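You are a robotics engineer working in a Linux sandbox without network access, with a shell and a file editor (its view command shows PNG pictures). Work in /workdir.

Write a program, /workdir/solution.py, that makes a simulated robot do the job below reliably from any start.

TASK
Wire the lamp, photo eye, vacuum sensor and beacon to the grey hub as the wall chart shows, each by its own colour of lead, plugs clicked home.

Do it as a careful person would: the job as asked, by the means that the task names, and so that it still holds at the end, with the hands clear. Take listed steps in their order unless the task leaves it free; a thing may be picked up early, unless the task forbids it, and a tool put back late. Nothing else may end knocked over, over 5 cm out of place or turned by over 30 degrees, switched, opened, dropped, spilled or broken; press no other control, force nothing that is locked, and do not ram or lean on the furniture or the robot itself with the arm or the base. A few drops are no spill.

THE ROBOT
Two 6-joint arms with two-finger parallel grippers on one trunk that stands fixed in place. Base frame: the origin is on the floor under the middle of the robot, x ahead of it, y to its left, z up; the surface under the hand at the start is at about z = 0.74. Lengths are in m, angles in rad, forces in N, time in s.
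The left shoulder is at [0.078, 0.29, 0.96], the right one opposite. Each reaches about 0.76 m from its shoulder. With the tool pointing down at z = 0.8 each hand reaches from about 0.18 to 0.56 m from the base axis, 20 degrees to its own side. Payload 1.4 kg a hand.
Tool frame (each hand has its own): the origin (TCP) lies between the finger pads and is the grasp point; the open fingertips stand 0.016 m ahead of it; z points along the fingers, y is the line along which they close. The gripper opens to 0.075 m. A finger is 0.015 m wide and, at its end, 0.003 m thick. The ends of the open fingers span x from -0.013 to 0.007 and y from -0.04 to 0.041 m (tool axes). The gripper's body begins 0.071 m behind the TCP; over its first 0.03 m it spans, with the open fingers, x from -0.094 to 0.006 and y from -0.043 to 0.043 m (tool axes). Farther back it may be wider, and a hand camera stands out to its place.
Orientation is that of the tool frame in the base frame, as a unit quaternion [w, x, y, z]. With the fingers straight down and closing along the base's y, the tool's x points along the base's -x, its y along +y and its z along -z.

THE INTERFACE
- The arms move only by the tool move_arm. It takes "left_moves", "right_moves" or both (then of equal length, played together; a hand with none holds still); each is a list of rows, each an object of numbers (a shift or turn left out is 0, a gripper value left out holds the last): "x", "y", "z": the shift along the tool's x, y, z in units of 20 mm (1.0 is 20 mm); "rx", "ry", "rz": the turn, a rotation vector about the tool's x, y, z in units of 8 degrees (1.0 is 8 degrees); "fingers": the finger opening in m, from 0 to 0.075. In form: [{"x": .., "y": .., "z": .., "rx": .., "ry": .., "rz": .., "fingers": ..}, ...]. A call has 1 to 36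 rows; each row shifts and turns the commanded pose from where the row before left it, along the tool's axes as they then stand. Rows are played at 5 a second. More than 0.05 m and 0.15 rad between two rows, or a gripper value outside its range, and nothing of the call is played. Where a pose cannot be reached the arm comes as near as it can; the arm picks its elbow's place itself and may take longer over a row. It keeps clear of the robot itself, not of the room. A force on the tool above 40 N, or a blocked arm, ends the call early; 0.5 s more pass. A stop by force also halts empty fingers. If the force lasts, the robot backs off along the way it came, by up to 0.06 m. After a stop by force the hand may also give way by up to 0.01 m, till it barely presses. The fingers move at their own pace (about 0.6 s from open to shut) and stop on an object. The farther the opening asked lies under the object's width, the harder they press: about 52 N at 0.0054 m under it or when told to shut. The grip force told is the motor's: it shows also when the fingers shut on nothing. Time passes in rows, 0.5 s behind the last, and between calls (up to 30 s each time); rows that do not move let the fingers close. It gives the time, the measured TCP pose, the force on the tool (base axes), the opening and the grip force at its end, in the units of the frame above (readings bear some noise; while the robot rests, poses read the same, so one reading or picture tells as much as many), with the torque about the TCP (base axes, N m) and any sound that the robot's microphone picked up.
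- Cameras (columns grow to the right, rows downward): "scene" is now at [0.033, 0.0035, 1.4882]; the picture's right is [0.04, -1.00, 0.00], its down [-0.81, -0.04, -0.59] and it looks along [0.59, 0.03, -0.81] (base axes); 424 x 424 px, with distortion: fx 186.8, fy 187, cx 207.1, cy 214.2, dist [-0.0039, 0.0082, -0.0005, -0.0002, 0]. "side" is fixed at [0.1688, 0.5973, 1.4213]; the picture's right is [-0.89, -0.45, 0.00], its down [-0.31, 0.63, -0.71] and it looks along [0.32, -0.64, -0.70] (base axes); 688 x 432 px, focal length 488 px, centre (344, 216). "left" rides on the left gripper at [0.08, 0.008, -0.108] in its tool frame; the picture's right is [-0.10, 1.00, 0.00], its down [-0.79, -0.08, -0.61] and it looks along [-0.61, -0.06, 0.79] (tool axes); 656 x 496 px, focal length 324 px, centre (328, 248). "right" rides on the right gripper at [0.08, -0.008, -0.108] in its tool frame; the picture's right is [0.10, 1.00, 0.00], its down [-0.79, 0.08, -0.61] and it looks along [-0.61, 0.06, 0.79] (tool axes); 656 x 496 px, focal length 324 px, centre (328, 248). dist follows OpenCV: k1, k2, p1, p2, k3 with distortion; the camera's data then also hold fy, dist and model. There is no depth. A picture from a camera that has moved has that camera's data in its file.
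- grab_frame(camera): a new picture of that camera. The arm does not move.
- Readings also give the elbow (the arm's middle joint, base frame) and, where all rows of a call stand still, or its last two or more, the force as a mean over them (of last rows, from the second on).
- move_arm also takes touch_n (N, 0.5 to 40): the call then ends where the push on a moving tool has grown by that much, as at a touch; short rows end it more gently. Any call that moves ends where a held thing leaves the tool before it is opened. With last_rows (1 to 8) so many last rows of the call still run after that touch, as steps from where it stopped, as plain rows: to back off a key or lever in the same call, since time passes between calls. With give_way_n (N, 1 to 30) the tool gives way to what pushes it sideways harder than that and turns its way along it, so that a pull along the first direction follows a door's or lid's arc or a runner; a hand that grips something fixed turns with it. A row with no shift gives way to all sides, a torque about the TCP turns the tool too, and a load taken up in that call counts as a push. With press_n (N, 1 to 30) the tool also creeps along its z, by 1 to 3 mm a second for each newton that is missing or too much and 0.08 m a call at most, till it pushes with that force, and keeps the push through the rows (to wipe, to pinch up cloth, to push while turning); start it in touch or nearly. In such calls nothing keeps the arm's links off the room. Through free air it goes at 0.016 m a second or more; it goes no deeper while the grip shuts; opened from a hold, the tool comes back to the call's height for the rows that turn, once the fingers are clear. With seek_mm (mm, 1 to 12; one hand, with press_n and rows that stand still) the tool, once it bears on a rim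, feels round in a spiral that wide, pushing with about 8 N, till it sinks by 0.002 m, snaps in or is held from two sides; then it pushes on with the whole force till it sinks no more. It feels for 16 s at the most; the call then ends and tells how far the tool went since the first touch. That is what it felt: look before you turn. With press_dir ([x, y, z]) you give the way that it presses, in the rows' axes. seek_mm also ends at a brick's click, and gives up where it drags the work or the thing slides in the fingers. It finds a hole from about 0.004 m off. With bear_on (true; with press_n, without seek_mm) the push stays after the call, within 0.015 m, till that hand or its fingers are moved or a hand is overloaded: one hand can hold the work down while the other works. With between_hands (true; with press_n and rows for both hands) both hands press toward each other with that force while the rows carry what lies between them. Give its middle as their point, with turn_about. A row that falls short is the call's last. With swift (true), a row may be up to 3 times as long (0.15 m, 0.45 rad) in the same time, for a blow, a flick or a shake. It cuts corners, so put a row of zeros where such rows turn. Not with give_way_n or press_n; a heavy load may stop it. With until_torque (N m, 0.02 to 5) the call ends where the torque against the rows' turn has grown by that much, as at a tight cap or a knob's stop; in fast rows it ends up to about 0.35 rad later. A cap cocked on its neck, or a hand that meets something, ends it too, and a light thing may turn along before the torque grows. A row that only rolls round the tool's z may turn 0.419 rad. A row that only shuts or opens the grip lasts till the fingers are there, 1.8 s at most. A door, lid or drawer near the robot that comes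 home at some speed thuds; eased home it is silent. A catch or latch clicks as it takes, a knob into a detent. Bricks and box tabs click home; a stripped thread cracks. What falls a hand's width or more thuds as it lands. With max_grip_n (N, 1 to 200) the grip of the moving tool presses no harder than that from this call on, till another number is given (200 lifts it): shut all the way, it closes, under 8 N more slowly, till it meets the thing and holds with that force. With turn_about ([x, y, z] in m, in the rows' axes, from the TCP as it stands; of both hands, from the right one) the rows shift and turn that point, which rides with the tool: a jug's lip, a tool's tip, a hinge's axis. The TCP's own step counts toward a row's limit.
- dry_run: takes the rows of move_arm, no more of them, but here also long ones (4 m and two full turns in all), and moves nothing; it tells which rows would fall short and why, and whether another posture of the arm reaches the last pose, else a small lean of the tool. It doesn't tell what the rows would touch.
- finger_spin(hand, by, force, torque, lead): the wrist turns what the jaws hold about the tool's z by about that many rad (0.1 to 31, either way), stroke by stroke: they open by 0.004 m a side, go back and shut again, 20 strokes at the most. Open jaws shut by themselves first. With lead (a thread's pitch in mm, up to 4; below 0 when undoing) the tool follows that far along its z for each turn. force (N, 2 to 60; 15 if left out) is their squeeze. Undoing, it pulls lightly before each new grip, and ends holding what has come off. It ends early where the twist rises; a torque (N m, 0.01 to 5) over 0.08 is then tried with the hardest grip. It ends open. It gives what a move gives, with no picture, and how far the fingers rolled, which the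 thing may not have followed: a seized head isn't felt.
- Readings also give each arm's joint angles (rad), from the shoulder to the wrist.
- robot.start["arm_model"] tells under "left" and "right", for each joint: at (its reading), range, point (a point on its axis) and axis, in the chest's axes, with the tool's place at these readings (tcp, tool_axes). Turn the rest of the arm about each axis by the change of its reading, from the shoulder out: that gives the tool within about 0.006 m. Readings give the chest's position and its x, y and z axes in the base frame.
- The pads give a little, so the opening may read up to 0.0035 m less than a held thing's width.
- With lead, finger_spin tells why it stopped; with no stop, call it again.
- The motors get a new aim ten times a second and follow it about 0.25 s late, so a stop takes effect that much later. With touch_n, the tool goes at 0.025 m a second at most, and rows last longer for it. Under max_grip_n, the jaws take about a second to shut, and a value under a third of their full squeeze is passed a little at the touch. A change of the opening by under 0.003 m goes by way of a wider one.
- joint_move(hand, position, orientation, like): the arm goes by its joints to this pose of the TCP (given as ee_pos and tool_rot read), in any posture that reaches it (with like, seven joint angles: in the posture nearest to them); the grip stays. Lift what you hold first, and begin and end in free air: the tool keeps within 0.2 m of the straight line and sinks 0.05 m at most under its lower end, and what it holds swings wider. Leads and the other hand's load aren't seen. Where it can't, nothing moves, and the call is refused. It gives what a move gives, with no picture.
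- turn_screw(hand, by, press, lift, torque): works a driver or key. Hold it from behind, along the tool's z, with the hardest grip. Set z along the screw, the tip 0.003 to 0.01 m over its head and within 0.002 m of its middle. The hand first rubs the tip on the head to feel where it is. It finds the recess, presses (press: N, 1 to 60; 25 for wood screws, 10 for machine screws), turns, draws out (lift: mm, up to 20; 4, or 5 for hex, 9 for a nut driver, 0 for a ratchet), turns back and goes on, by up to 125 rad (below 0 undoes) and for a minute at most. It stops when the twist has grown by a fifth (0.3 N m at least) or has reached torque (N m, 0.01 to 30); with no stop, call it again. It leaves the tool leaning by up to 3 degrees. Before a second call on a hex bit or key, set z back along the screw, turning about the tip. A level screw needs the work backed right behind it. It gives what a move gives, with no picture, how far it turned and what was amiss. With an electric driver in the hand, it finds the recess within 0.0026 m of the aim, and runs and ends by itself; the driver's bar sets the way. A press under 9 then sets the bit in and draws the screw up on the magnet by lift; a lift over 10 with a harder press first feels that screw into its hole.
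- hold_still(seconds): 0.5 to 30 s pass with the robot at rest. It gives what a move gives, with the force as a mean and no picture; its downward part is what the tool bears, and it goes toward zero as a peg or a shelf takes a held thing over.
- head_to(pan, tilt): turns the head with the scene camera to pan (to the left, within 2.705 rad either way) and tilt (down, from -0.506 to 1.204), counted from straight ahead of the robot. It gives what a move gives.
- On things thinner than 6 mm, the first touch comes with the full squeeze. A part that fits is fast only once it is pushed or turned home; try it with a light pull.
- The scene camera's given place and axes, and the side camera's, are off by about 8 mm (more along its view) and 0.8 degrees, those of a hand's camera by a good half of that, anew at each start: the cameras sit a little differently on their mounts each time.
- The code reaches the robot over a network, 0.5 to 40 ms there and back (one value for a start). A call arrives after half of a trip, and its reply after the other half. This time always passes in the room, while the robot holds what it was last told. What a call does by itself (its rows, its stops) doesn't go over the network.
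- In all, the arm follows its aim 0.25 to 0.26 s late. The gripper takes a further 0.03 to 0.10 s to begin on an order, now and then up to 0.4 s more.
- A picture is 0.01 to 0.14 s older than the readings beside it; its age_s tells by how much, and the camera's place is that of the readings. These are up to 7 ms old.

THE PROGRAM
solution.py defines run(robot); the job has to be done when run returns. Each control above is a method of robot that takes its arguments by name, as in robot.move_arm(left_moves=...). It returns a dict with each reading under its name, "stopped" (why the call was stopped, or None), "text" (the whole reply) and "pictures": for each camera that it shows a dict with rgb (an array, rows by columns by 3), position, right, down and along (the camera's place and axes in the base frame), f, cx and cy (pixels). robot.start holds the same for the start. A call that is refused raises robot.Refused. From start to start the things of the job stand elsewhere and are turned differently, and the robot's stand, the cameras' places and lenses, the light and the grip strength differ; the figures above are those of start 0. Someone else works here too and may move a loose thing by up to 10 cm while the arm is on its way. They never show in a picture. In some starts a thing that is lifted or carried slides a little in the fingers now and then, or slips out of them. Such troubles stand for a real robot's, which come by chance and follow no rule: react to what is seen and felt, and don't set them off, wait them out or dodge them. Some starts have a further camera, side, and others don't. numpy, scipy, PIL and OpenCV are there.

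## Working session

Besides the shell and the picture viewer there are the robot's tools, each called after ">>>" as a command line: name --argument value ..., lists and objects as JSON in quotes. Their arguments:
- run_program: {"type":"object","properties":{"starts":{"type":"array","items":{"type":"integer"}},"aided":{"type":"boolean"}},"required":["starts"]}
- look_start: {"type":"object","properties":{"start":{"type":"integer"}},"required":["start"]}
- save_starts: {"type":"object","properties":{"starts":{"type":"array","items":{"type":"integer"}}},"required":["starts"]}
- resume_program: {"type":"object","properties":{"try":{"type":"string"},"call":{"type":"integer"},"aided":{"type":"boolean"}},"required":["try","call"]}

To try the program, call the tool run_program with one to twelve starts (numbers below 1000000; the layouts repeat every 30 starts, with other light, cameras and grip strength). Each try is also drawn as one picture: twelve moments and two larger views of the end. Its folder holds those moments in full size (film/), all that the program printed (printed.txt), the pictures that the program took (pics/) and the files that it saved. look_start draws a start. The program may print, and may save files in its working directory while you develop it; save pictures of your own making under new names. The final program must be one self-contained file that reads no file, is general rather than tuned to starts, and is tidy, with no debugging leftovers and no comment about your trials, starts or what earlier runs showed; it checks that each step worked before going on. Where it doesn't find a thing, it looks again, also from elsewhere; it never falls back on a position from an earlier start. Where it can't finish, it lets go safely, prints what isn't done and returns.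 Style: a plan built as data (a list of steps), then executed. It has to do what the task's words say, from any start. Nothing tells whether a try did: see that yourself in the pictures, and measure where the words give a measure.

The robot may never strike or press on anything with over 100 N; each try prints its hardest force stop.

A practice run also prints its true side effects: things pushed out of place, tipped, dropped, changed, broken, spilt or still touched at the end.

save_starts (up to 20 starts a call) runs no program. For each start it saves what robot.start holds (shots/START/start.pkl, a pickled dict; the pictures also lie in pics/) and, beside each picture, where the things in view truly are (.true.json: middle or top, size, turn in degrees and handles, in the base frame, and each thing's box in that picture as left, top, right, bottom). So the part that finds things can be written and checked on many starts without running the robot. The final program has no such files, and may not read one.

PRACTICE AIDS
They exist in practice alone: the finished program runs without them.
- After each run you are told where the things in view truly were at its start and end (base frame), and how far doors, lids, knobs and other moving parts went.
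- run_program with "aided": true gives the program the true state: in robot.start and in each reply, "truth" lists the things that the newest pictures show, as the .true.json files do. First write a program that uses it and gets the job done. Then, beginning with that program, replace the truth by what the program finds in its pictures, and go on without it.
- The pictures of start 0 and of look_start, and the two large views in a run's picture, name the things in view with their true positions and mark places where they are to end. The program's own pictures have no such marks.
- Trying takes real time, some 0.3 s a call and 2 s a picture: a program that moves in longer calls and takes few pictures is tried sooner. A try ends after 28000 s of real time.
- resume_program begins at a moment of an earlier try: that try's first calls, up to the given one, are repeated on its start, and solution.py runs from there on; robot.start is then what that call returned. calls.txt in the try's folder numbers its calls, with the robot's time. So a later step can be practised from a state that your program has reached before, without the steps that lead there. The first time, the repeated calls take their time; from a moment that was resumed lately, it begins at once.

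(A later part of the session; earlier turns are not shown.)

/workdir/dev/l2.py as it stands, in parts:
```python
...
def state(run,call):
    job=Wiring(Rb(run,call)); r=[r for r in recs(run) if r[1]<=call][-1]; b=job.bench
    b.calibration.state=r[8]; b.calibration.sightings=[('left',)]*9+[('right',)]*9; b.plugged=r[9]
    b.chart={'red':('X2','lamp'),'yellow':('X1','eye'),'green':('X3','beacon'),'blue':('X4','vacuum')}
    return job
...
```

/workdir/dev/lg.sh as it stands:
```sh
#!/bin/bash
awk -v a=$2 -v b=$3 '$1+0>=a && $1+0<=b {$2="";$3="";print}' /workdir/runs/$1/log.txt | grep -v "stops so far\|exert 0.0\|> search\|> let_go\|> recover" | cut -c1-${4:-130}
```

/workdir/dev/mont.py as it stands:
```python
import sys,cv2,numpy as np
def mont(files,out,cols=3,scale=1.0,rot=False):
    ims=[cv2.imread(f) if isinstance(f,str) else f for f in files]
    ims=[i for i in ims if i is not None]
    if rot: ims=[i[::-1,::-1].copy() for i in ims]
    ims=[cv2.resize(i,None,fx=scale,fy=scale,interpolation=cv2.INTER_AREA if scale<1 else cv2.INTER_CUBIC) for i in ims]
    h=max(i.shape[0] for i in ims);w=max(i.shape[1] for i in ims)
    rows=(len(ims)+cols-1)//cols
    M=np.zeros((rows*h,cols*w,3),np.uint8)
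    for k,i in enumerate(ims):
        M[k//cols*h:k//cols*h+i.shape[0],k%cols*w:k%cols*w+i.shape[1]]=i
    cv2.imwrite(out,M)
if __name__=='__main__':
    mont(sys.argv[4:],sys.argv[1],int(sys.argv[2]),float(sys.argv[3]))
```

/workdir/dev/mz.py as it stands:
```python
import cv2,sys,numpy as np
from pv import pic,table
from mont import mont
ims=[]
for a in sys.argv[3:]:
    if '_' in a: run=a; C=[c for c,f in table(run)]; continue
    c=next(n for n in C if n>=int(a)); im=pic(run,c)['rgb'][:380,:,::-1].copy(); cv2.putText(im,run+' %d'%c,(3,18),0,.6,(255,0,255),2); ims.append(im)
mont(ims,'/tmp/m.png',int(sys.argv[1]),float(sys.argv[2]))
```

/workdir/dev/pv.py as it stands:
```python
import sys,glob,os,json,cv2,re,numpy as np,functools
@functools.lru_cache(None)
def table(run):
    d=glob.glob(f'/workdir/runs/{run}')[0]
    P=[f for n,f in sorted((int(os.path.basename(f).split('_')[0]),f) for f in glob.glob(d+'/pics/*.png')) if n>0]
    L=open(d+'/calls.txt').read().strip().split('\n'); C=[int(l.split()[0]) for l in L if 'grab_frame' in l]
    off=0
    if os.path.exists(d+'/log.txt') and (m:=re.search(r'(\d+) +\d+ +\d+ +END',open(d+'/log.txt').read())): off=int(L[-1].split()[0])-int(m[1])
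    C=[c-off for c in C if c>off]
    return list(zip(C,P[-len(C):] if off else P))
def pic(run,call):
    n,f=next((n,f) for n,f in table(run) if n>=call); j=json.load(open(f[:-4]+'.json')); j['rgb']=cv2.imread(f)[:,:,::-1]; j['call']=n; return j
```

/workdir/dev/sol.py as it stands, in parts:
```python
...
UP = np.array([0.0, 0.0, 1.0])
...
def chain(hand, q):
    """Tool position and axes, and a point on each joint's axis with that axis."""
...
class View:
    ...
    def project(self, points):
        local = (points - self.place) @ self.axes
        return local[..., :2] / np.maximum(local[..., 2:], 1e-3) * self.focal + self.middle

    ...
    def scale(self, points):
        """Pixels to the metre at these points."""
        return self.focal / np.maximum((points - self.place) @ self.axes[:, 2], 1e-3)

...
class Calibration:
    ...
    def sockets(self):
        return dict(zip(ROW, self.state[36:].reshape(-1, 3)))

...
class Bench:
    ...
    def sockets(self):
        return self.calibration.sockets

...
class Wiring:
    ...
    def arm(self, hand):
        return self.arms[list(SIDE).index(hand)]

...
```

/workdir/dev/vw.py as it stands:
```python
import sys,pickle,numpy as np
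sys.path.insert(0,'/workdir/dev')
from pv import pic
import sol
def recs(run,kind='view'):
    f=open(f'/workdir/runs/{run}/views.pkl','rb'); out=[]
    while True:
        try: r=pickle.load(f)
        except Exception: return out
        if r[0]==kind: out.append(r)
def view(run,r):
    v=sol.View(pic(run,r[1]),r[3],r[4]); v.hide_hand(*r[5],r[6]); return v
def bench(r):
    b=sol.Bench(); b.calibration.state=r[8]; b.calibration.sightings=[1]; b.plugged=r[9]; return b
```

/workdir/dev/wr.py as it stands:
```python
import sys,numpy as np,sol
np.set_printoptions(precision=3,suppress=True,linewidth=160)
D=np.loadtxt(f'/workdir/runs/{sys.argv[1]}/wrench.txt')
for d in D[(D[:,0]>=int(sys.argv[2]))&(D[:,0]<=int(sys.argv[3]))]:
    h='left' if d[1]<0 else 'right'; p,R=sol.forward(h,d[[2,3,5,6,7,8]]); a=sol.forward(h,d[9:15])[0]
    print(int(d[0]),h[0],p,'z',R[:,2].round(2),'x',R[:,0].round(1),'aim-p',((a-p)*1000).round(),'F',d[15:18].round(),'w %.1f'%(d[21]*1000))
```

```bash
cd /workdir; python3 dev/sm.py '056_*'; for d in runs/056_*; do echo -n "${d:14} "; grep -h " rises " $d/log.txt | cut -c18-; done
```

```text
056_start360 
  67 red: Pr111 H Sllam.* Pr111 H SlX2.* 
  167 green: Pr111 H SlX3.* Pl-55/s-6.0 DOWN Pl-90 H Srbea.* 
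  278 yellow: Pl111 H SrX1.* tw P DRAGl90/s0.0 Pl90/s-6.0 DOWN Pr115/s-6.0 DOWN Pr111 H Sleye.* tw 
  449 blue: Pl111 H Srvac.* Pl-105 H SrX4.* T I T 
  END 583 calls 824s real 1243s missing [] 
056_start361 
  69 red: Pr111 H Sllam.* Pr111 H SlX2.* 
  165 green: Pr111 H SlX3.* Pl-70/s3.0 DOWN Pl-90/s14.5 H Srbea.* 
  278 yellow: Pr-105 H SlX1.* tw Pr-90 H Sleye.* tw 
  377 blue: P DRAGr90/s0.0 Pl111 H Srvac.* tw P DRAGr90/s0.0 !458:[fingers have come down on something] P DRAGr90/s0.0 Pl111/s14.5 H SrX4.* tw T tw I T 
  END 611 calls 821s real 1270s missing [] 
056_start362 
  61 red: Pr111 H SlX2.* Pr111 !118:[right hand is held back] Pl90/s-6.0 DOWN Pr111 H Sllam.* 
  193 green: Pl-105 H SrX3.* Pl-70/s-6.0 DOWN Pl-70/s3.0 DOWN Pl-90 H Srbea.* 
  343 yellow: Pl90/s-6.0 DOWN Pl90/s3.0 DOWN Pr111/s14.5 !391:[right hand is held back] Pl90/s-6.0 DOWN Pr90/s3.0 DOWN Pr111 H SlX1.* Pr-120 H Sleye.* 
  546 blue: Pl-105 !563:[fingers did not close on blue plug alone] Pl-90 H SrX4.* Pl-55/s-6.0 Slvac.* T I REPRESS. T 
  END 682 calls 938s real 1441s missing [] 
056_start363 
  67 red: Pr111 H Sllam.* Pl-105 H SrX2.* 
  159 green: Pr111 H SlX3.* P DRAGl110/s0.0 Pl-70/s3.0 DOWN Pl-90 H Srbea.* 
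  297 yellow: Pr-90 H SlX1..* tw Pl-70/s-6.0 DOWN Pr-90 !386:[right hand is held back] Pl-90/s3.0 DOWN Pr-90 H Sleye.* 
  463 blue: Pl-90 H Srvac.* Pl-90 H SrX4.* T I T 
  END 597 calls 803s real 1240s missing [] 
056_start364 
  69 red: Pr-105 H Sllam.* Pr111 H SlX2.* 
  165 green: Pr111 H SlX3.* Pr-90/s3.0 DOWN Pr-90/s3.0 DOWN Pr-90/s3.0 DOWN Pl-90 H Srbea.* 
  320 yellow: Pl-105 H SrX1.* P DRAGr-90/s0.0 Pr111 H Sleye.* tw 
  449 blue: Pl-105 H Srvac.* Pr-70/s-6.0 DOWN Pl111 H SrX4.* T I T 
  END 609 calls 844s real 1264s missing [] 
056_start365 
  65 red: Pr111 H Sllam.* Pr111 H SlX2.* 
  163 green: Pr111 H SlX3.* Pl-55/s-6.0 DOWN Pl-70/s-6.0 DOWN Pl-105 H Srbea.* 
  289 yellow: Pl111 H SrX1.* Pr-90/s-6.0 DOWN Pl-90 H Sreye*. 
  401 blue: P <405 heard: pop, pop>l111 H Srvac.* Pl-105 H SrX4.. WIPE.* I T I T 
  576 yellow: P DRAGl110/s0.0 Pr-105 H SlX1.. WIPE.. WIPE.. !709:[plug does not click home in X1] DOWN Pl-105 H SrX1.* Pl-90 H Sreye.* T I T 
  END 853 calls 1185s real 2080s missing [] 
056_start366 
  63 red: Pr111 H Sllam.* Pr111 !128:[right hand is held back] Pl-90/s14.5 H SrX2.* <180 stopped in row 7 (right hand): the force on the to> !180:[stopped in row 7 (right hand): force on tool] <181 heard: pop> SrX2.* I REPRESS. REPRESS. 
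  240 green: Pr-105 H SlX3.* Pl-90 H Srbea.* 
  342 yellow: Pr-90 H SlX1.* tw Pr-90/s14.5 H Sleye.. WIPE.* 
  465 blue: Pl-105 H Srvac.* Pl-105 H SrX4.* T I REPRESS. REPRESS. T 
  END 632 calls 827s real 1362s missing [] 
056_start367 
  65 red: Pr111 H Sllam.* Pr111 H SlX2.* 
  167 green: Pr111 H SlX3.* Pl-90 H Srbea.* 
  263 yellow: Pl111 H SrX1.* Pl-90/s3.0 DOWN Pr-90 H Sleye.* tw 
  394 blue: Pl111 H Srvac.. WIPE.* Pl-90 H SrX4.* T I REPRESS. T 
  END 584 calls 796s real 1205s missing [] 
056_start368 
  71 red: Pr111 H Sllam.* Pl-105 H SrX2.* 
  166 green: Pr111 H SlX3.* P DRAGr110/s0.0 Pr-70/s-6.0 DOWN Pl-90 H Srbea.* 
  309 yellow: Pl111 H SrX1.* Pl-90 H Sreye.* tw 
  417 blue: Pl111 !426:[left hand is held back] Pl111 !443:[fingers did not close on blue plug alone] Pl125 H <479 stopped in row 2 (left hand): the held thing left > <480 heard: thud> !480:[stopped in row 2 (left hand): held thing lef] Pl-90 H Srvac.* Pl111 H SrX4.* T I REPRESS. <633 heard: pop> REPRESS. REPRESS. REPRESS. REPRESS. REPRESS. REPRESS. REPRESS. T 
  END 759 calls 1046s real 1652s missing [] 
056_start369 
  71 red: Pr111 H Sllam.* Pl-90 H SrX2.* 
  169 green: P DRAGl110/s0.0 Pr-105 H SlX3.* Pl-55/s3.0 DOWN Pl-70/s-6.0 DOWN Pl-105 H Srbea.* 
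  327 yellow: Pl111 H SrX1.* Pl-90 H Sreye.* tw 
  438 blue: Pl125 H Srvac.* Pl111 H SrX4.* T I T 
  END 581 calls 787s real 1236s missing [] 
056_start370 
  63 red: Pl90/s-6.0 DOWN Pr111 H SlX2.* <125 stopped in row 4 (left hand): the force on the too> !125:[stopped in row 4 (left hand): force on tool ] <126 heard: pop> SlX2.* Pr111 !150:[red plug is no longer where it was] Pr111/s14.5 !159:[red plug is no longer where it was] Pl90/s3.0 DOWN Pr111/s14.5 DOWN Pr111 H Sllam.* I REPRESS. REPRESS. 
  295 green: Pl-105 H Srbea...* Pl-90 H SrX3.* 
  423 yellow: Pr-90 H SlX1.* Pl-70/s3.0 DOWN Pr-105 H Sleye.* 
  541 blue: Pl-105 H SrX4.* Pl-55/s3.0 Slvac.* T I REPRESS. T 
  END 660 calls 924s real 1475s missing [] 
056_start371 
  63 red: Pr111 H Sllam.* Pr111 H SlX2.* 
  173 green: Pr-90 H SlX3.* Pl-105 H Srbea.* 
  272 yellow: Pr-105 H SlX1.* tw Pl-90/s3.0 DOWN Pr-90 !350:[right hand is held back] Pl-90/s3.0 DOWN Pr-90 H Sleye..* tw 
  449 blue: Pl-105 H Srvac.* tw Pl-105 H SrX4 !535:[right hand is held back] DOWN <539 heard: pop> P DRAGl90/s0.0 Pl-90 H SrX4.* tw I REPRESS. REPRESS. REPRESS. <677 left OOR> T I T 
  712 yellow: P DRAGl70/s0.0 P DRAGl90/s0.0 P DRAGl90/s0.0 P DRAGl70/s0.0 <872 the left forearm leant on something, up to 4 N> <873 the left forearm leant on something, up to 26 N> !873:[stopped in row 3 (left hand): arm was blocke] <874 left OOR> P <875 the left forearm leant on something, up to 94 N> <876 the left forearm leant on something, up to 21 N> <877 the left forearm leant on something, up to 8 N> <878 left OOR> <879 the left forearm leant on something, up to 14 N> DRAGr90/s0.0 P DRAGl90/s0.0 P !957:[yell
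  END 983 calls 1294s real 2100s missing [('yellow', 'eye')] 
360  rises lamp -0.6 X2 0.2 X3 0.5 beacon -0.8 X1 -0.4 eye -0.5 vacuum -0.3 X4 -0.5
361  rises lamp -0.6 X2 -0.5 X3 0.0 X1 -0.5 eye -0.3 vacuum -0.0 X4 -0.9 beacon -0.3
362  rises X2 -1.3 lamp -0.9 X3 0.9 beacon -0.8 X1 -1.5 eye -1.1 X4 -0.2 vacuum -0.3
363  rises lamp -1.0 X2 0.3 X3 0.1 beacon -0.6 X1 -0.6 eye -1.0 vacuum -0.1 X4 0.7
364  rises lamp -0.8 X2 -0.4 X3 -0.2 beacon -0.6 X1 -0.5 eye -0.6 vacuum -0.5 X4 0.2
365  rises lamp -0.6 X2 -0.8 X3 -0.9 beacon -0.6 vacuum -1.0 X4 0.7
 rises lamp -0.8 X2 -0.7 X3 -0.8 beacon -0.6 vacuum -0.5 X4 0.7
 rises lamp -0.8 X2 -0.9 X3 -0.6 beacon -0.5 vacuum -0.3 X4 -1.2 X1 -0.5 eye -0.6
366  rises lamp -1.6 X2 -0.7
 rises X2 0.1 lamp -0.8 X3 2.4 beacon 1.7 X1 -1.4 eye -1.0 vacuum -0.2 X4 0.7
367  rises lamp -0.8 X2 -0.4 X3 0.7 beacon -0.2 X1 -0.4 eye -0.3 vacuum -0.4 X4 -0.9
368  rises lamp -1.2 X2 -0.0 X3 -0.3 beacon -0.0 X1 3.9 eye 0.7 vacuum 0.9 X4 0.9
369  rises lamp -0.6 X2 0.1 X3 -0.5 beacon -1.1 X1 -1.3 eye -0.6 vacuum 0.5 X4 0.4
370  rises X2 -0.4 lamp -1.4
 rises X2 0.4 lamp -0.9 beacon -0.4 X3 1.8 X1 -1.0 eye -0.7 X4 0.0 vacuum 0.0
371  rises lamp 0.7 X2 -0.2 X3 1.2 beacon 3.1 X1 0.3 vacuum -1.0 X4 0.7
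 rises X2 -0.6 X1 -0.6 vacuum 0.3 X4 0.7 beacon 0.5 X3 0.1 lamp 0.6
```

```bash
cd /workdir; dev/lg.sh 056_start368 600 650 170 | grep -v " rise " | head -40; echo; dev/lg.sh 056_start366 172 184 260; echo; dev/lg.sh 056_start370 119 127 260
```

```text
609   on robot
609   > inspect
611   fit share 0.97 moved [ 0.9 -1.2 -3. ]
613   fit share 1.00 moved [-1. -0.1 -1.1]
613   fit share 0.97 moved [ 0.9 -0.1 -1.5]
613   fit share 0.85 moved [0.2 2.3 5.1]
613   fit share 0.91 moved [-1. -0.4 0.2]
615   fit share 0.95 moved [-0.1 -3.3 5.9]
615   fit share 0.90 moved [0. 0.6 1.7]
618   fit share 0.92 moved [-0.4 0.6 1.6]
618   fit share 0.95 moved [-0.4 -1.6 -0. ]
620   fit share 0.95 moved [-0.4 0.1 -0.2]
620   fit share 0.82 moved [1.3 1.9 1.6]
620   fit share 0.91 moved [ 1.1 -1.1 -1.5]
622   fit share 0.95 moved [1.5 2.7 2.1]
622   fit share 0.97 moved [ 1.3 -0. -0.3]
622   rises lamp -1.2 X2 -0.0 X3 -0.3 beacon -0.0 X1 3.9 eye 0.7 vacuum 0.9 X4 0.9
622   > press_again X1
625   fit share 0.79 moved [-0.7 0.4 -3.6]
630   grip left w 14.6 F [0.3 1.3 1.5] at [0.329 0.036 0.802] z [ 0.01 0.01 -1. ]
631   exert -11.0 F [-0.9 -0.3 10.6] pin [ 1.5 8.6 -2.8] tilt 1.4
632   exert -20.0 F [-0.3 0.5 18.8] pin [ 1.3 15.6 -5.3] tilt 3.4
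633   TEXT ['heard: pop']
633   exert -27.0 F [ 1.2 -0.4 23.6] pin [ 2.4 25.1 -11.5] tilt 6.1
637   > press_again vacuum
638   anchor left lag 10.9 moved [ 0.2 0.4 -0.1]
642   fit share 0.91 moved [ 0.5 1.3 -2.7]
645   grip right w 12.9 F [ 0. -0.2 2.6] at [ 0.32 -0.23 0.808] z [ 0. 0. -1.]
646   exert -11.0 F [ 0.5 -0.5 11.4] pin [ 0.1 0. -1.8] tilt 0.2
647   exert -20.0 F [ 0.1 -1.1 20.9] pin [-1.2 -0.8 -2.8] tilt 0.2
648   exert -27.0 F [ 0. -0.9 26. ] pin [-6. -1.6 -6.6] tilt 1.2

172   fit share 0.81 moved [ 0.5 -0.3 -0.1]
172   fit share 0.88 moved [-0.2 0.2 -0.5] SLID
172   held right a -8.3 s -4.4 off 0.4 w 12.7
178   exert -11.0 F [ 0.3 -0. 10.2] pin [1.4 1.4 7. ] tilt 0.7
179   exert -20.0 F [ 1.6 -0.4 20.3] pin [-1.7 0.9 4.7] tilt 2.0
180   TEXT ['heard: snap', 'stopped in row 7 (right hand): the force on the tool passed its limit at 40 N (the readings are from after the stop); the commanded pose is now the measured one']
181   TEXT ['heard: pop']
181   > seat right X2 .
182   anchor right lag 19.8 moved [-0.2 0.4 -1.5]

123   exert -11.0 F [1. 0.5 9.1] pin [-0.9 -1.5 4.2] tilt 0.1
124   exert -20.0 F [ 1.8 0.4 18.7] pin [-1.4 -1.7 2.1] tilt 0.2
125   TEXT ['heard: snap', 'stopped in row 4 (left hand): the force on the tool passed its limit at 40 N (the readings are from after the stop); the commanded pose is now the measured one']
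126   TEXT ['heard: pop']
126   > seat left X2 .
127   anchor left lag 12.7 moved [ 0.7 0.2 -0.3]
```

```bash
cd /workdir; dev/lg.sh 056_start371 848 882 330; cd dev; python3 wr.py 056_start371 862 880; python3 wr.py 056_start366 176 182; python3 wr.py 056_start370 122 127
```

```text
848   seen
850   seen y [0.19 0.186 0.749] yaw -1 oh 0.0
850   > drag yellow
852   seen
852   grasp left cost 5.1 s 0.0 open 22 a 70 roll 0 [0.251 0.096 0.744] oh 0.0
864   grip left w 0.0 F [0.8 0.6 6.5] at [0.254 0.093 0.759] z [-0.29 0.17 -0.94]
869   draw [-5.4 7.7 1.7] left 5 of 5 at [0.353 0.052 0.852] x [-0.82 0.48 0.3 ] F [-1.1 0.5 0. ]
872   TEXT ['the left forearm leant on something, up to 4 N']
873   TEXT ['the left forearm leant on something, up to 26 N', 'stopped in row 3 (left hand): the arm was blocked; the commanded pose is now the measured one']
874   TEXT ['left hand out of reach, approached as far as the arm can: row 3 (row 3: joint 4 at its end (1 is at the shoulder); short by 0.007 m and 0.0 rad)', 'the left forearm leant on something, up to 90 N', 'stopped in row 3 (left hand): the arm was blocked; the commanded pose is now the measured one']
874   > pick yellow {'eye': 5}
875   TEXT ['the left forearm leant on something, up to 94 N', 'stopped (left hand): the arm was blocked (forearm on something outside); the commanded pose is now the measured one']
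875   anchor left lag 0.0 moved [ 18.6 -43.4 -40. ]
876   TEXT ['the left forearm leant on something, up to 21 N', 'stopped in row 3 (left hand): the arm was blocked; the commanded pose is now the measured one']
877   TEXT ['the left forearm leant on something, up to 8 N']
877   anchor left lag 0.0 moved [-14.3 11.1 -6.4]
878   TEXT ['left hand out of reach, approached as far as the arm can: row 1 (row 1: joint 4 at its end (1 is at the shoulder); short by 0.012 m and 0.017 rad)', 'the left forearm leant on something, up to 10 N']
879   TEXT ['the left forearm leant on something, up to 14 N']
879   anchor left lag 10.6 moved [-0.1 -1.7 3.3]
881   seen
862 l [0.272 0.08  0.757] z [-0.21  0.14 -0.97] x [-0.8  0.5  0.3] aim-p [  2.  -6. -12.] F [1. 1. 6.] w 22.0
863 l [0.271 0.08  0.756] z [-0.21  0.13 -0.97] x [-0.8  0.5  0.3] aim-p [  2.  -6. -16.] F [ 1. -0.  6.] w 22.0
864 l [0.271 0.081 0.757] z [-0.21  0.14 -0.97] x [-0.8  0.5  0.3] aim-p [  2.  -6. -16.] F [1. 1. 6.] w 0.0
865 l [0.267 0.086 0.847] z [-0.23  0.15 -0.96] x [-0.8  0.5  0.3] aim-p [ 1. -3.  6.] F [-0.  1. -2.] w 0.0
866 l [0.29  0.074 0.854] z [-0.21  0.14 -0.97] x [-0.8  0.5  0.3] aim-p [ 3.  0. -1.] F [-3.  2.  0.] w 0.0
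867 l [0.313 0.065 0.856] z [-0.21  0.13 -0.97] x [-0.8  0.5  0.2] aim-p [ 3.  1. -2.] F [-3.  2. -0.] w 0.0
868 l [0.337 0.057 0.857] z [-0.21  0.13 -0.97] x [-0.8  0.5  0.3] aim-p [ 3.  1. -2.] F [-4.  2. -1.] w 0.0
869 l [0.368 0.041 0.855] z [-0.18  0.11 -0.98] x [-0.8  0.5  0.2] aim-p [-5.  8.  1.] F [-1.  0.  0.] w 0.0
870 l [0.367 0.04  0.765] z [-0.22  0.14 -0.96] x [-0.8  0.5  0.3] aim-p [ 3. -0. -3.] F [-4.  2. -0.] w 0.0
871 l [0.368 0.039 0.765] z [-0.21  0.14 -0.97] x [-0.8  0.5  0.3] aim-p [ 1.  1. -3.] F [0. 0. 0.] w 30.0
872 l [0.369 0.039 0.79 ] z [-0.24  0.15 -0.96] x [-0.8  0.5  0.3] aim-p [ 6. -4. -1.] F [-4.  3.  0.] w 30.0
873 l [0.373 0.033 0.798] z [-0.22  0.14 -0.97] x [-0.8  0.5  0.3] aim-p [ 1.  3. 41.] F [-0. -0. -0.] w 30.0
874 l [0.39  0.007 0.789] z [-0.14  0.08 -0.99] x [-0.8  0.6  0.2] aim-p [-11.  23.  33.] F [-0.  4. -4.] w 30.0
876 l [ 0.394 -0.025  0.742] z [-0.08  0.07 -0.99] x [-0.8  0.6  0.1] aim-p [-103.  121.  173.] F [-4.  4. -2.] w 75.0
878 l [ 0.386 -0.018  0.741] z [-0.11  0.1  -0.99] x [-0.8  0.6  0.1] aim-p [-86. 375. 243.] F [-3.  2. -2.] w 75.0
880 l [0.241 0.176 0.912] z [-0.28  0.02 -0.96] x [-1.   0.1  0.3] aim-p [ 5. -4.  5.] F [-1.  0. -1.] w 75.0
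176 r [0.27  0.159 0.822] z [-0.08  0.13 -0.99] x [-0.8  0.5  0.1] aim-p [ 0. -2. -8.] F [-1. -2.  3.] w 12.7
177 r [0.272 0.159 0.822] z [-0.08  0.14 -0.99] x [-0.8  0.6  0.1] aim-p [ -1.  -4. -12.] F [ 0. -0.  4.] w 12.7
178 r [0.27  0.158 0.82 ] z [-0.09  0.13 -0.99] x [-0.8  0.5  0.1] aim-p [ -7. -25. -43.] F [ 0. -0. 10.] w 12.7
179 r [0.268 0.156 0.817] z [-0.11  0.14 -0.98] x [-0.8  0.5  0.2] aim-p [-15. -47. -76.] F [ 2. -0. 20.] w 12.7
180 r [0.268 0.156 0.812] z [-0.15  0.16 -0.97] x [-0.8  0.6  0.2] aim-p [-25. -68. -97.] F [ 5. -0. 28.] w 12.7
181 r [0.264 0.149 0.856] z [-0.15  0.12 -0.98] x [-0.8  0.6  0.2] aim-p [ 4.  6. 19.] F [ 0. -1.  0.] w 12.7
122 l [0.425 0.138 0.815] z [ 0.04  0.02 -1.  ] x [-1.  -0.3 -0. ] aim-p [-1.  2. -7.] F [ 0. -1.  2.] w 12.9
123 l [0.424 0.137 0.813] z [ 0.04  0.02 -1.  ] x [-1.  -0.3 -0. ] aim-p [-14.   8. -26.] F [1. 1. 9.] w 12.9
124 l [0.423 0.138 0.81 ] z [ 0.04  0.02 -1.  ] x [-1.  -0.3 -0. ] aim-p [-26.  14. -46.] F [ 2.  0. 19.] w 12.9
125 l [0.426 0.139 0.805] z [ 0.04  0.02 -1.  ] x [-1.  -0.3 -0. ] aim-p [-41.  18. -58.] F [ 0. -0.  2.] w 12.9
126 l [0.42  0.141 0.858] z [ 0.01  0.03 -1.  ] x [-1.  -0.3 -0. ] aim-p [ 5. -2. 12.] F [-1.  1.  0.] w 12.9
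```

```bash
cd /workdir; ls runs/056_start371/film; sed -n '869,881p' runs/056_start371/calls.txt | cut -c1-200; awk '$1>=868 && $1<=880' runs/056_start371/wrench.txt | cut -c1-170; cd dev; cat > t.py <<'EOF'
from l2 import *
np.set_printoptions(precision=3,suppress=True,linewidth=200)
for c in (869,870,872,873,874,876,878):
    job=state('056_start371',c); a=job.arm('left'); q=a.joints; p,R,pts,ax=chain('left',q)
    room=a.room(q,a.width)
    print(c,'tcp',p,'elbow',pts[2],'cuff',pts[3],'wrist',pts[4],'room',(1000*room[-8:]).round())
print(job.bench.hub)
EOF
python3 t.py
```

```text
00_0s.png
01_39s.png
02_98s.png
03_139s.png
04_216s.png
05_301s.png
06_461s.png
07_633s.png
08_781s.png
09_914s.png
10_1126s.png
11_1294s.png
869 1147.8 s move_arm
870 1149.9 s move_arm
871 1151.3 s move_arm
872 1152.4 s move_arm
873 1153.6 s move_arm
874 1154.6 s move_arm
875 1156.2 s joint_move
876 1157.2 s move_arm
877 1158.1 s joint_move
878 1158.9 s move_arm
879 1159.8 s joint_move
880 1162.7 s move_arm
881 1162.7 s grab_frame
868 -1 0.691 0.878 0.0 1.133 1.381 1.536 0.119 0.6894 0.895 1.1108 1.3926 1.546 0.1197 -4.3 2.3 -0.6 -0.01 0.0 0.02 0.0
869 -1 0.675 1.012 0.0 0.876 1.464 1.541 0.105 0.6727 1.0225 0.8683 1.5066 1.5517 0.104 -1.1 0.5 0.0 -0.13 -0.1 0.04 0.0
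870 -1 0.679 1.192 0.0 0.908 1.306 1.543 0.106 0.6783 1.1963 0.9074 1.2927 1.5498 0.1092 -3.8 2.3 -0.4 0.01 0.03 -0.05 0.0
871 -1 0.679 1.192 0.0 0.906 1.299 1.543 0.106 0.6783 1.1963 0.9074 1.2927 1.5498 0.1092 0.04 0.07 0.36 -0.02 0.04 0.01 0.03
872 -1 0.677 1.197 0.0 0.805 1.422 1.541 0.105 0.6762 1.2052 0.782 1.4101 1.5442 0.1047 -3.7 3.1 0.3 0.03 0.02 -0.02 0.03
873 -1 0.684 1.199 0.0 0.759 1.445 1.543 0.105 0.6762 1.1512 0.6889 1.5573 1.5442 0.1047 -0.3 -0.1 -0.3 -0.04 -0.04 0.0 0.03
874 -1 0.705 1.257 0.0 0.642 1.401 1.543 0.105 0.6806 1.2543 0.5552 1.5957 1.543 0.1005 -0.5 3.7 -4.1 0.36 1.1 0.18 0.03
876 -1 0.754 1.628 0.002 0.059 1.557 1.567 0.166 0.9335 0.4516 1.6171 1.2609 1.8034 -0.6467 -3.6 4.2 -1.8 0.07 0.12 -0.04 0.075
878 -1 0.757 1.62 0.002 0.093 1.58 1.567 0.164 -0.1757 -0.01 1.8127 1.2563 1.5998 -0.2126 -2.9 2.0 -1.7 0.13 0.16 0.01 0.075
880 -1 0.445 0.236 0.002 1.923 1.248 1.466 0.375 0.4431 0.2181 1.909 1.2441 1.4587 0.3847 -0.6 0.1 -0.7 0.03 -0.02 0.0 0.075
869 tcp [0.352 0.052 0.852] elbow [0.254 0.149 1.097] cuff [ 0.451 -0.006  1.068] wrist [0.434 0.008 0.997] room [131. 167. 132.  93.  54.   7.  37.   3.]
870 tcp [0.349 0.053 0.763] elbow [0.269 0.135 1.054] cuff [ 0.457 -0.013  0.973] wrist [0.437 0.003 0.903] room [140. 153. 120.  83.  46.   1.  34.   1.]
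872 tcp [0.353 0.051 0.788] elbow [0.27  0.135 1.053] cuff [ 0.463 -0.017  0.995] wrist [0.442 0.    0.926] room [141. 151. 117.  79.  40.  -5.  28.  -5.]
873 tcp [0.356 0.045 0.796] elbow [0.269 0.133 1.052] cuff [ 0.463 -0.021  1.005] wrist [ 0.443 -0.005  0.936] room [139. 152. 118.  80.  41.  -5.  27.  -6.]
874 tcp [0.373 0.02  0.784] elbow [0.269 0.126 1.037] cuff [ 0.462 -0.034  1.005] wrist [ 0.447 -0.022  0.933] room [137. 152. 118.  80.  42.  -3.  23. -10.]
876 tcp [ 0.377 -0.01   0.735] elbow [0.268 0.109 0.987] cuff [ 0.453 -0.061  0.961] wrist [ 0.442 -0.051  0.889] room [107. 139. 123.  86.  49.   5.  28.  -4.]
878 tcp [ 0.369 -0.004  0.735] elbow [0.268 0.108 0.981] cuff [ 0.453 -0.063  0.957] wrist [ 0.439 -0.05   0.885] room [101. 134. 123.  86.  50.   6.  31.  -1.]
[0.205 0.067 0.775]
```

View /workdir/runs/056_start371/film.png

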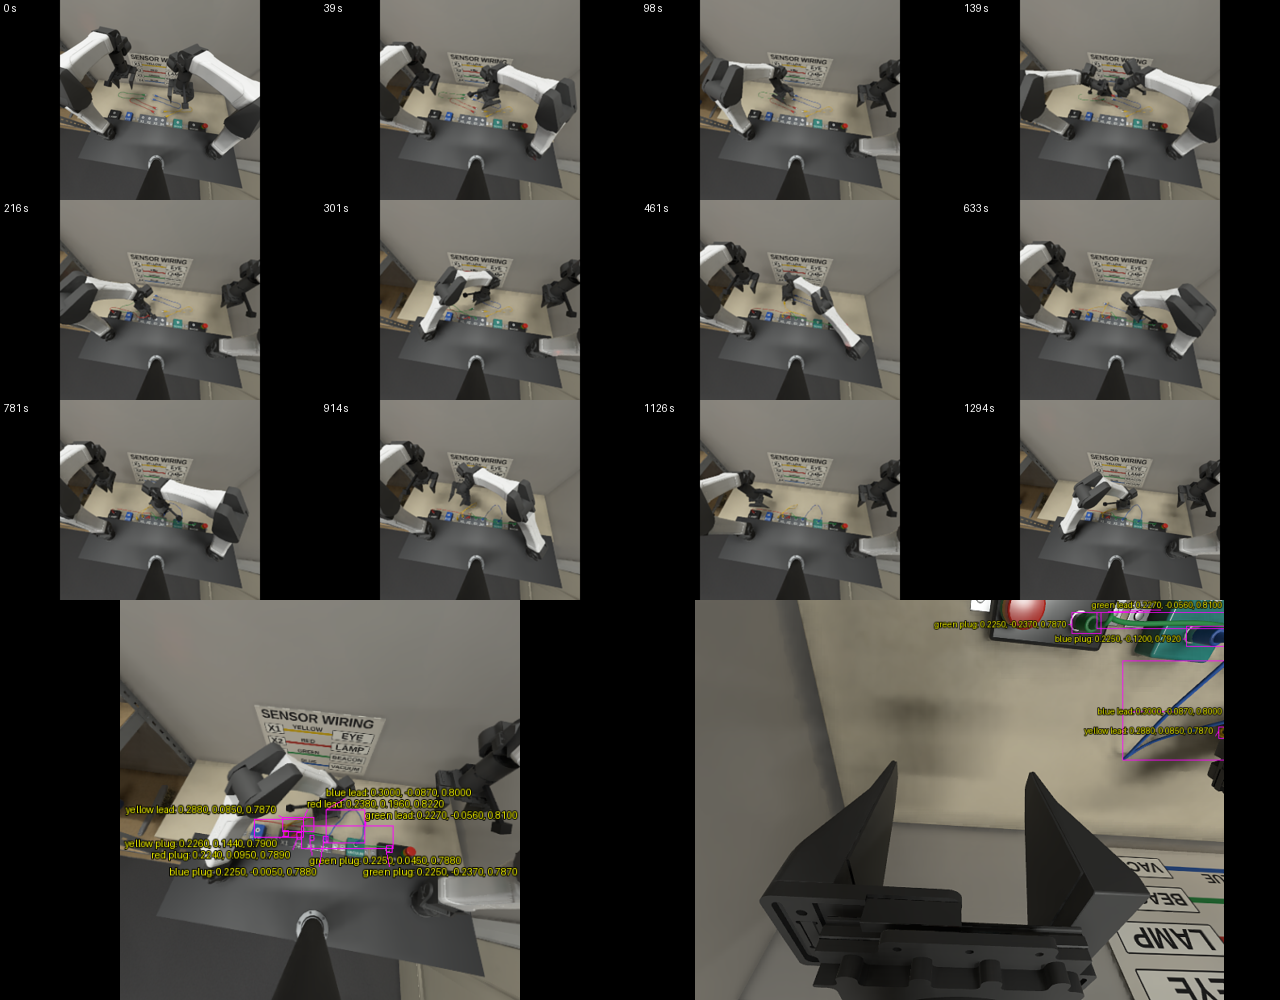

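```bash
cd /workdir; grep -l "leant" runs/0[3-5]*/log.txt | while read f; do echo $f $(grep "leant" $f | head -3 | cut -c1-5,18-90); done; for r in 052_start312 053_start312 055_start337 055_start341 055_start359 056_start362 056_start366 056_start367 056_start368 056_start370 056_start371; do awk -v r=${r:9} '/> press_again/{if(s)print s; s=r" "$6; on=1} on&&/fit share/{s=s" fit "$6} on&&/grip/{s=s" w"$7} on&&/exert/&&!/exert 0.0/{match($0,/pin \[[^]]*\]/); t=substr($0,RSTART+4,RLENGTH-4); gsub(/ +/," ",t); s=s t} on&&/heard/{s=s" HEARD"} /let_go|recover/{on=0} END{print s}' runs/$r/log.txt; done; cd dev; python3 mz.py 3 0.66 056_start368 613 620 625 056_start371 716 850 852
```

```text
runs/037_start51/log.txt 868 TEXT ['the right forearm leant on something, up to 11 N', 'stopped 871 TEXT ['the right forearm leant on something, up to 25 N', 'stopped 883 TEXT ['the right forearm leant on something, up to 17 N', 'stopped
runs/040_start40/log.txt 311 TEXT ['the right forearm leant on something, up to 11 N'] 313 TEXT ['the right forearm leant on something, up to 5 N'] 788 TEXT ['the right forearm leant on something, up to 11 N', 'stopped
runs/040_start89/log.txt 205 TEXT ['the right forearm leant on something, up to 7 N']
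runs/050_start277/log.txt 245 TEXT ['the left forearm leant on something, up to 5 N'] 246 TEXT ['the left forearm leant on something, up to 12 N'] 247 TEXT ['the left forearm leant on something, up to 20 N']
runs/056_start371/log.txt 872 TEXT ['the left forearm leant on something, up to 4 N'] 873 TEXT ['the left forearm leant on something, up to 26 N', 'stoppe 874 TEXT ['left hand out of reach, approached as far as the arm can: r

312 X3 fit 0.88 w13.4[ 0. -0. 2.9][-0.9 -0.4 -2.2][-1.4 0.3 -3.2]
337 X2 fit 1.00 w12.9[-0.7 -1.5 -2. ][-1.3 -2.1 -3.6][-3.1 -4.3 -5.9]
341 beacon fit 1.00 w12.8[-0.3 -0.1 3.4][-1.1 0.3 2.7][-3.2 -0.4 1.6]
359 beacon fit 0.88 w13.2[-1.2 -1.5 3.2][-1.8 -1.4 2.7][-4.8 -1.4 1. ]
362 X3 fit 1.00 w13.0[-0.9 -0.2 -0.6][-1.3 -0.2 -2.4][-3.3 1.4 -5. ]
366 X2 fit 1.00 w12.7[ 0. -0. -1.9][-0.9 -0. -2.6][-4. 1.2 -5.6]
366 lamp fit 0.91 w12.7[-1. 0.7 -2.6][-1.9 0.2 -3.3][-5.9 -1.8 -6.6]
366 X3 fit 0.70 w12.7[ 0.2 0.3 -4.8][-0.7 0. -5.5][-2.6 1.2 -6.9]
366 beacon fit 0.97 w12.9[-1.8 -2.2 3.5][-2.2 -2.3 2.3][-4.3 -3.4 1.1]
367 X3 fit 1.00 w12.8[0.5 1.6 1.4][-0.1 2.1 0.4][-1.8 3. -0.9]
368 X1 fit 0.79 w14.6[ 1.5 8.6 -2.8][ 1.3 15.6 -5.3] HEARD[ 2.4 25.1 -11.5]
368 vacuum fit 0.91 w12.9[ 0.1 0. -1.8][-1.2 -0.8 -2.8][-6. -1.6 -6.6]
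368 X4 fit 0.94 w12.9[ 0. -0.5 0.2][-0.5 -0.5 -0.7][-2.4 -2.8 -2.4]
368 eye fit 0.82 w12.9[ 0.7 -0.8 -0.3][ 0.3 -0.4 -0.5][-3.6 1.1 -3.6]
368 X2 fit 0.97 w12.9[-0.7 -2.3 0.9][-1.2 -2.7 -0.7][-2.1 -4.5 -2.5]
368 beacon fit 0.94 w12.9[-0.7 -1.9 3.6][-1.2 -2. 2.9][-4.7 -1.9 0.8]
368 X3 fit 0.94 w12.9[-1. 1.9 0.1][-1.6 2.6 -0.9][-2.6 3.7 -2. ]
368 lamp fit 0.94 w12.9[-0.3 0.3 0.3][-1. -0.3 -0.2][-2.5 -0.1 -1.4]
370 X2 fit 1.00 w13.3[-1.5 2.1 -0.2][-2.2 2.4 -2. ][-4.3 3.2 -4.4]
370 lamp fit 1.00 w12.9[-1.2 0.4 0.7][-1.6 -0.1 -1.2][-3.4 -0.2 -3.3]
370 X3 fit 1.00 w12.9[-0.1 1.5 0.3][-0.7 1.4 -1.4][-3. 2.1 -3.5]
371 beacon fit 1.00 w13.0[-2.2 -1. 4.4][-2.8 -0.1 2.9][-4.2 -0.6 2.4]
371 X3 fit 0.85 w13.2[-0.2 0.1 1.5][-1.1 -0.2 0.3][-3.2 1.9 -1.2]
371 lamp fit 1.00 w13.2[-3.1 -2.2 0.3][-3.5 -3.2 -0.3][-4.6 -3.4 -1. ]
```

View /tmp/m.png

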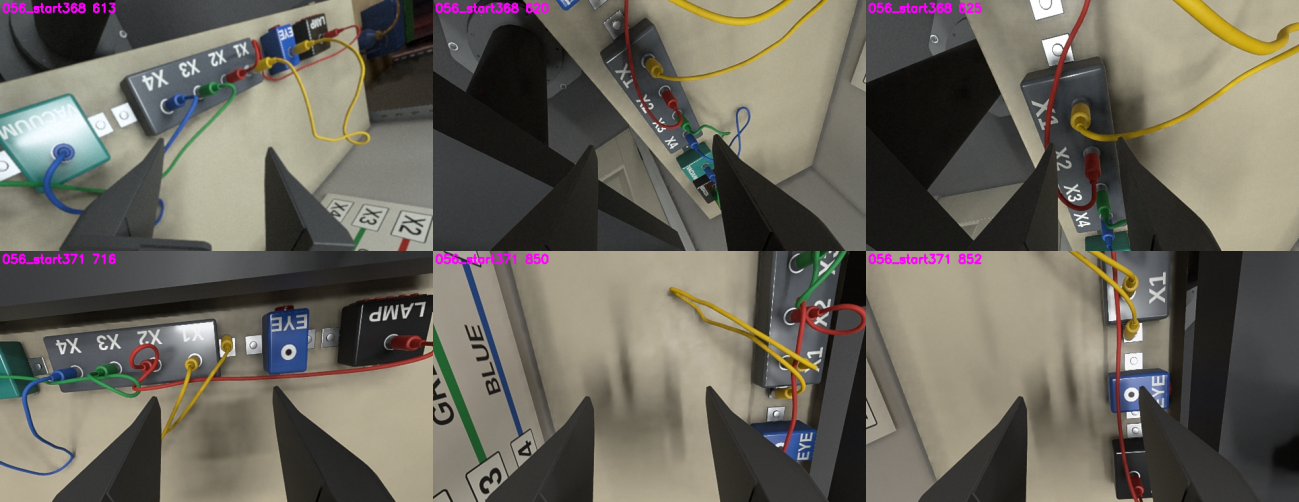

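```bash
cd /workdir/dev; cat > zm.py <<'EOF'
from vw import *
from sol import *
from mont import mont
run,name=sys.argv[1:3]; R=recs(run); s=bench(R[-1]).sockets[name]; ims=[]
for c in map(int,sys.argv[3:]):
    r=next(r for r in R if r[1]>=c); v=view(run,r)
    c=v.project(s+0.015*UP); k=3600/v.scale(s)
    M=cv2.getRotationMatrix2D(tuple(map(float,c)),0,float(k)); M[:,2]+=np.array([130,130])-c
    im=cv2.warpAffine(pic(run,r[1])['rgb'][:,:,::-1],M,(260,260),flags=cv2.INTER_CUBIC); cv2.putText(im,'%d'%(r[1]),(2,12),0,.45,(255,0,255))
    for h in (0,.0208,.044): cv2.circle(im,tuple((M@np.r_[v.project(s+h*UP),1]).round().astype(int).tolist()),2,(255,0,255),-1)
    ims.append(im)
mont(ims,'/tmp/m.png',5,1)
EOF
python3 zm.py 056_start368 X1 420 560 613 620 625; python3 wr.py 056_start368 624 636; cd ..; dev/lg.sh 056_start368 335 348 150
```

```text
624 l [0.333 0.05  0.85 ] z [-0.01  0.05 -1.  ] x [0.2 1.  0.1] aim-p [-3.  2. -4.] F [1. 0. 2.] w 40.1
626 l [0.331 0.054 0.836] z [-0.    0.06 -1.  ] x [0.2 1.  0.1] aim-p [-4.  2. -4.] F [ 1. -1.  2.] w 40.1
627 l [0.33  0.056 0.808] z [-0.01  0.06 -1.  ] x [0.2 1.  0.1] aim-p [-5. -1. -3.] F [-1.  2.  2.] w 40.1
628 l [0.33  0.054 0.807] z [-0.01  0.06 -1.  ] x [0.2 1.  0.1] aim-p [-3. -3. -1.] F [-1.  2.  2.] w 40.1
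629 l [0.33  0.052 0.808] z [-0.01  0.06 -1.  ] x [0.2 1.  0.1] aim-p [-3. -3. -2.] F [-0.  2.  1.] w 40.1
630 l [0.332 0.054 0.809] z [-0.    0.07 -1.  ] x [0.2 1.  0.1] aim-p [-5. -4. -2.] F [0. 1. 2.] w 14.6
631 l [0.332 0.06  0.807] z [-0.   0.1 -1. ] x [0.2 1.  0.1] aim-p [-12.   2. -22.] F [-1. -0. 11.] w 13.9
632 l [0.332 0.065 0.805] z [-0.    0.14 -0.99] x [0.2 1.  0.1] aim-p [-20.   6. -39.] F [-0.  1. 19.] w 13.6
633 l [0.333 0.074 0.799] z [ 0.    0.18 -0.98] x [0.2 1.  0.2] aim-p [-28.   5. -49.] F [ 1. -0. 24.] w 13.6
634 l [0.336 0.075 0.803] z [ 0.01  0.19 -0.98] x [0.2 1.  0.2] aim-p [-3. -1. -4.] F [-0.  0.  4.] w 13.6
635 l [0.335 0.074 0.801] z [ 0.01  0.19 -0.98] x [0.2 1.  0.2] aim-p [-2. -1. -2.] F [-1.  1.  2.] w 29.6
636 l [0.331 0.077 0.815] z [-0.01  0.22 -0.98] x [0.2 1.  0.2] aim-p [ 2. -6. 10.] F [-0.  1. -2.] w 29.6
336   fit share 0.89 moved [-0.1 4. 1.3]
341   grip right w 12.9 F [-0.3 -0.4 0.5] at [ 0.439 -0.173 0.916] z [ 0.24 0.91 -0.33]
344   > seat right X1 .
348   fit share 1.00 moved [-0.5 1.3 -2. ]
348   held right a -1.6 s -6.0 off 1.7 w 12.9
```

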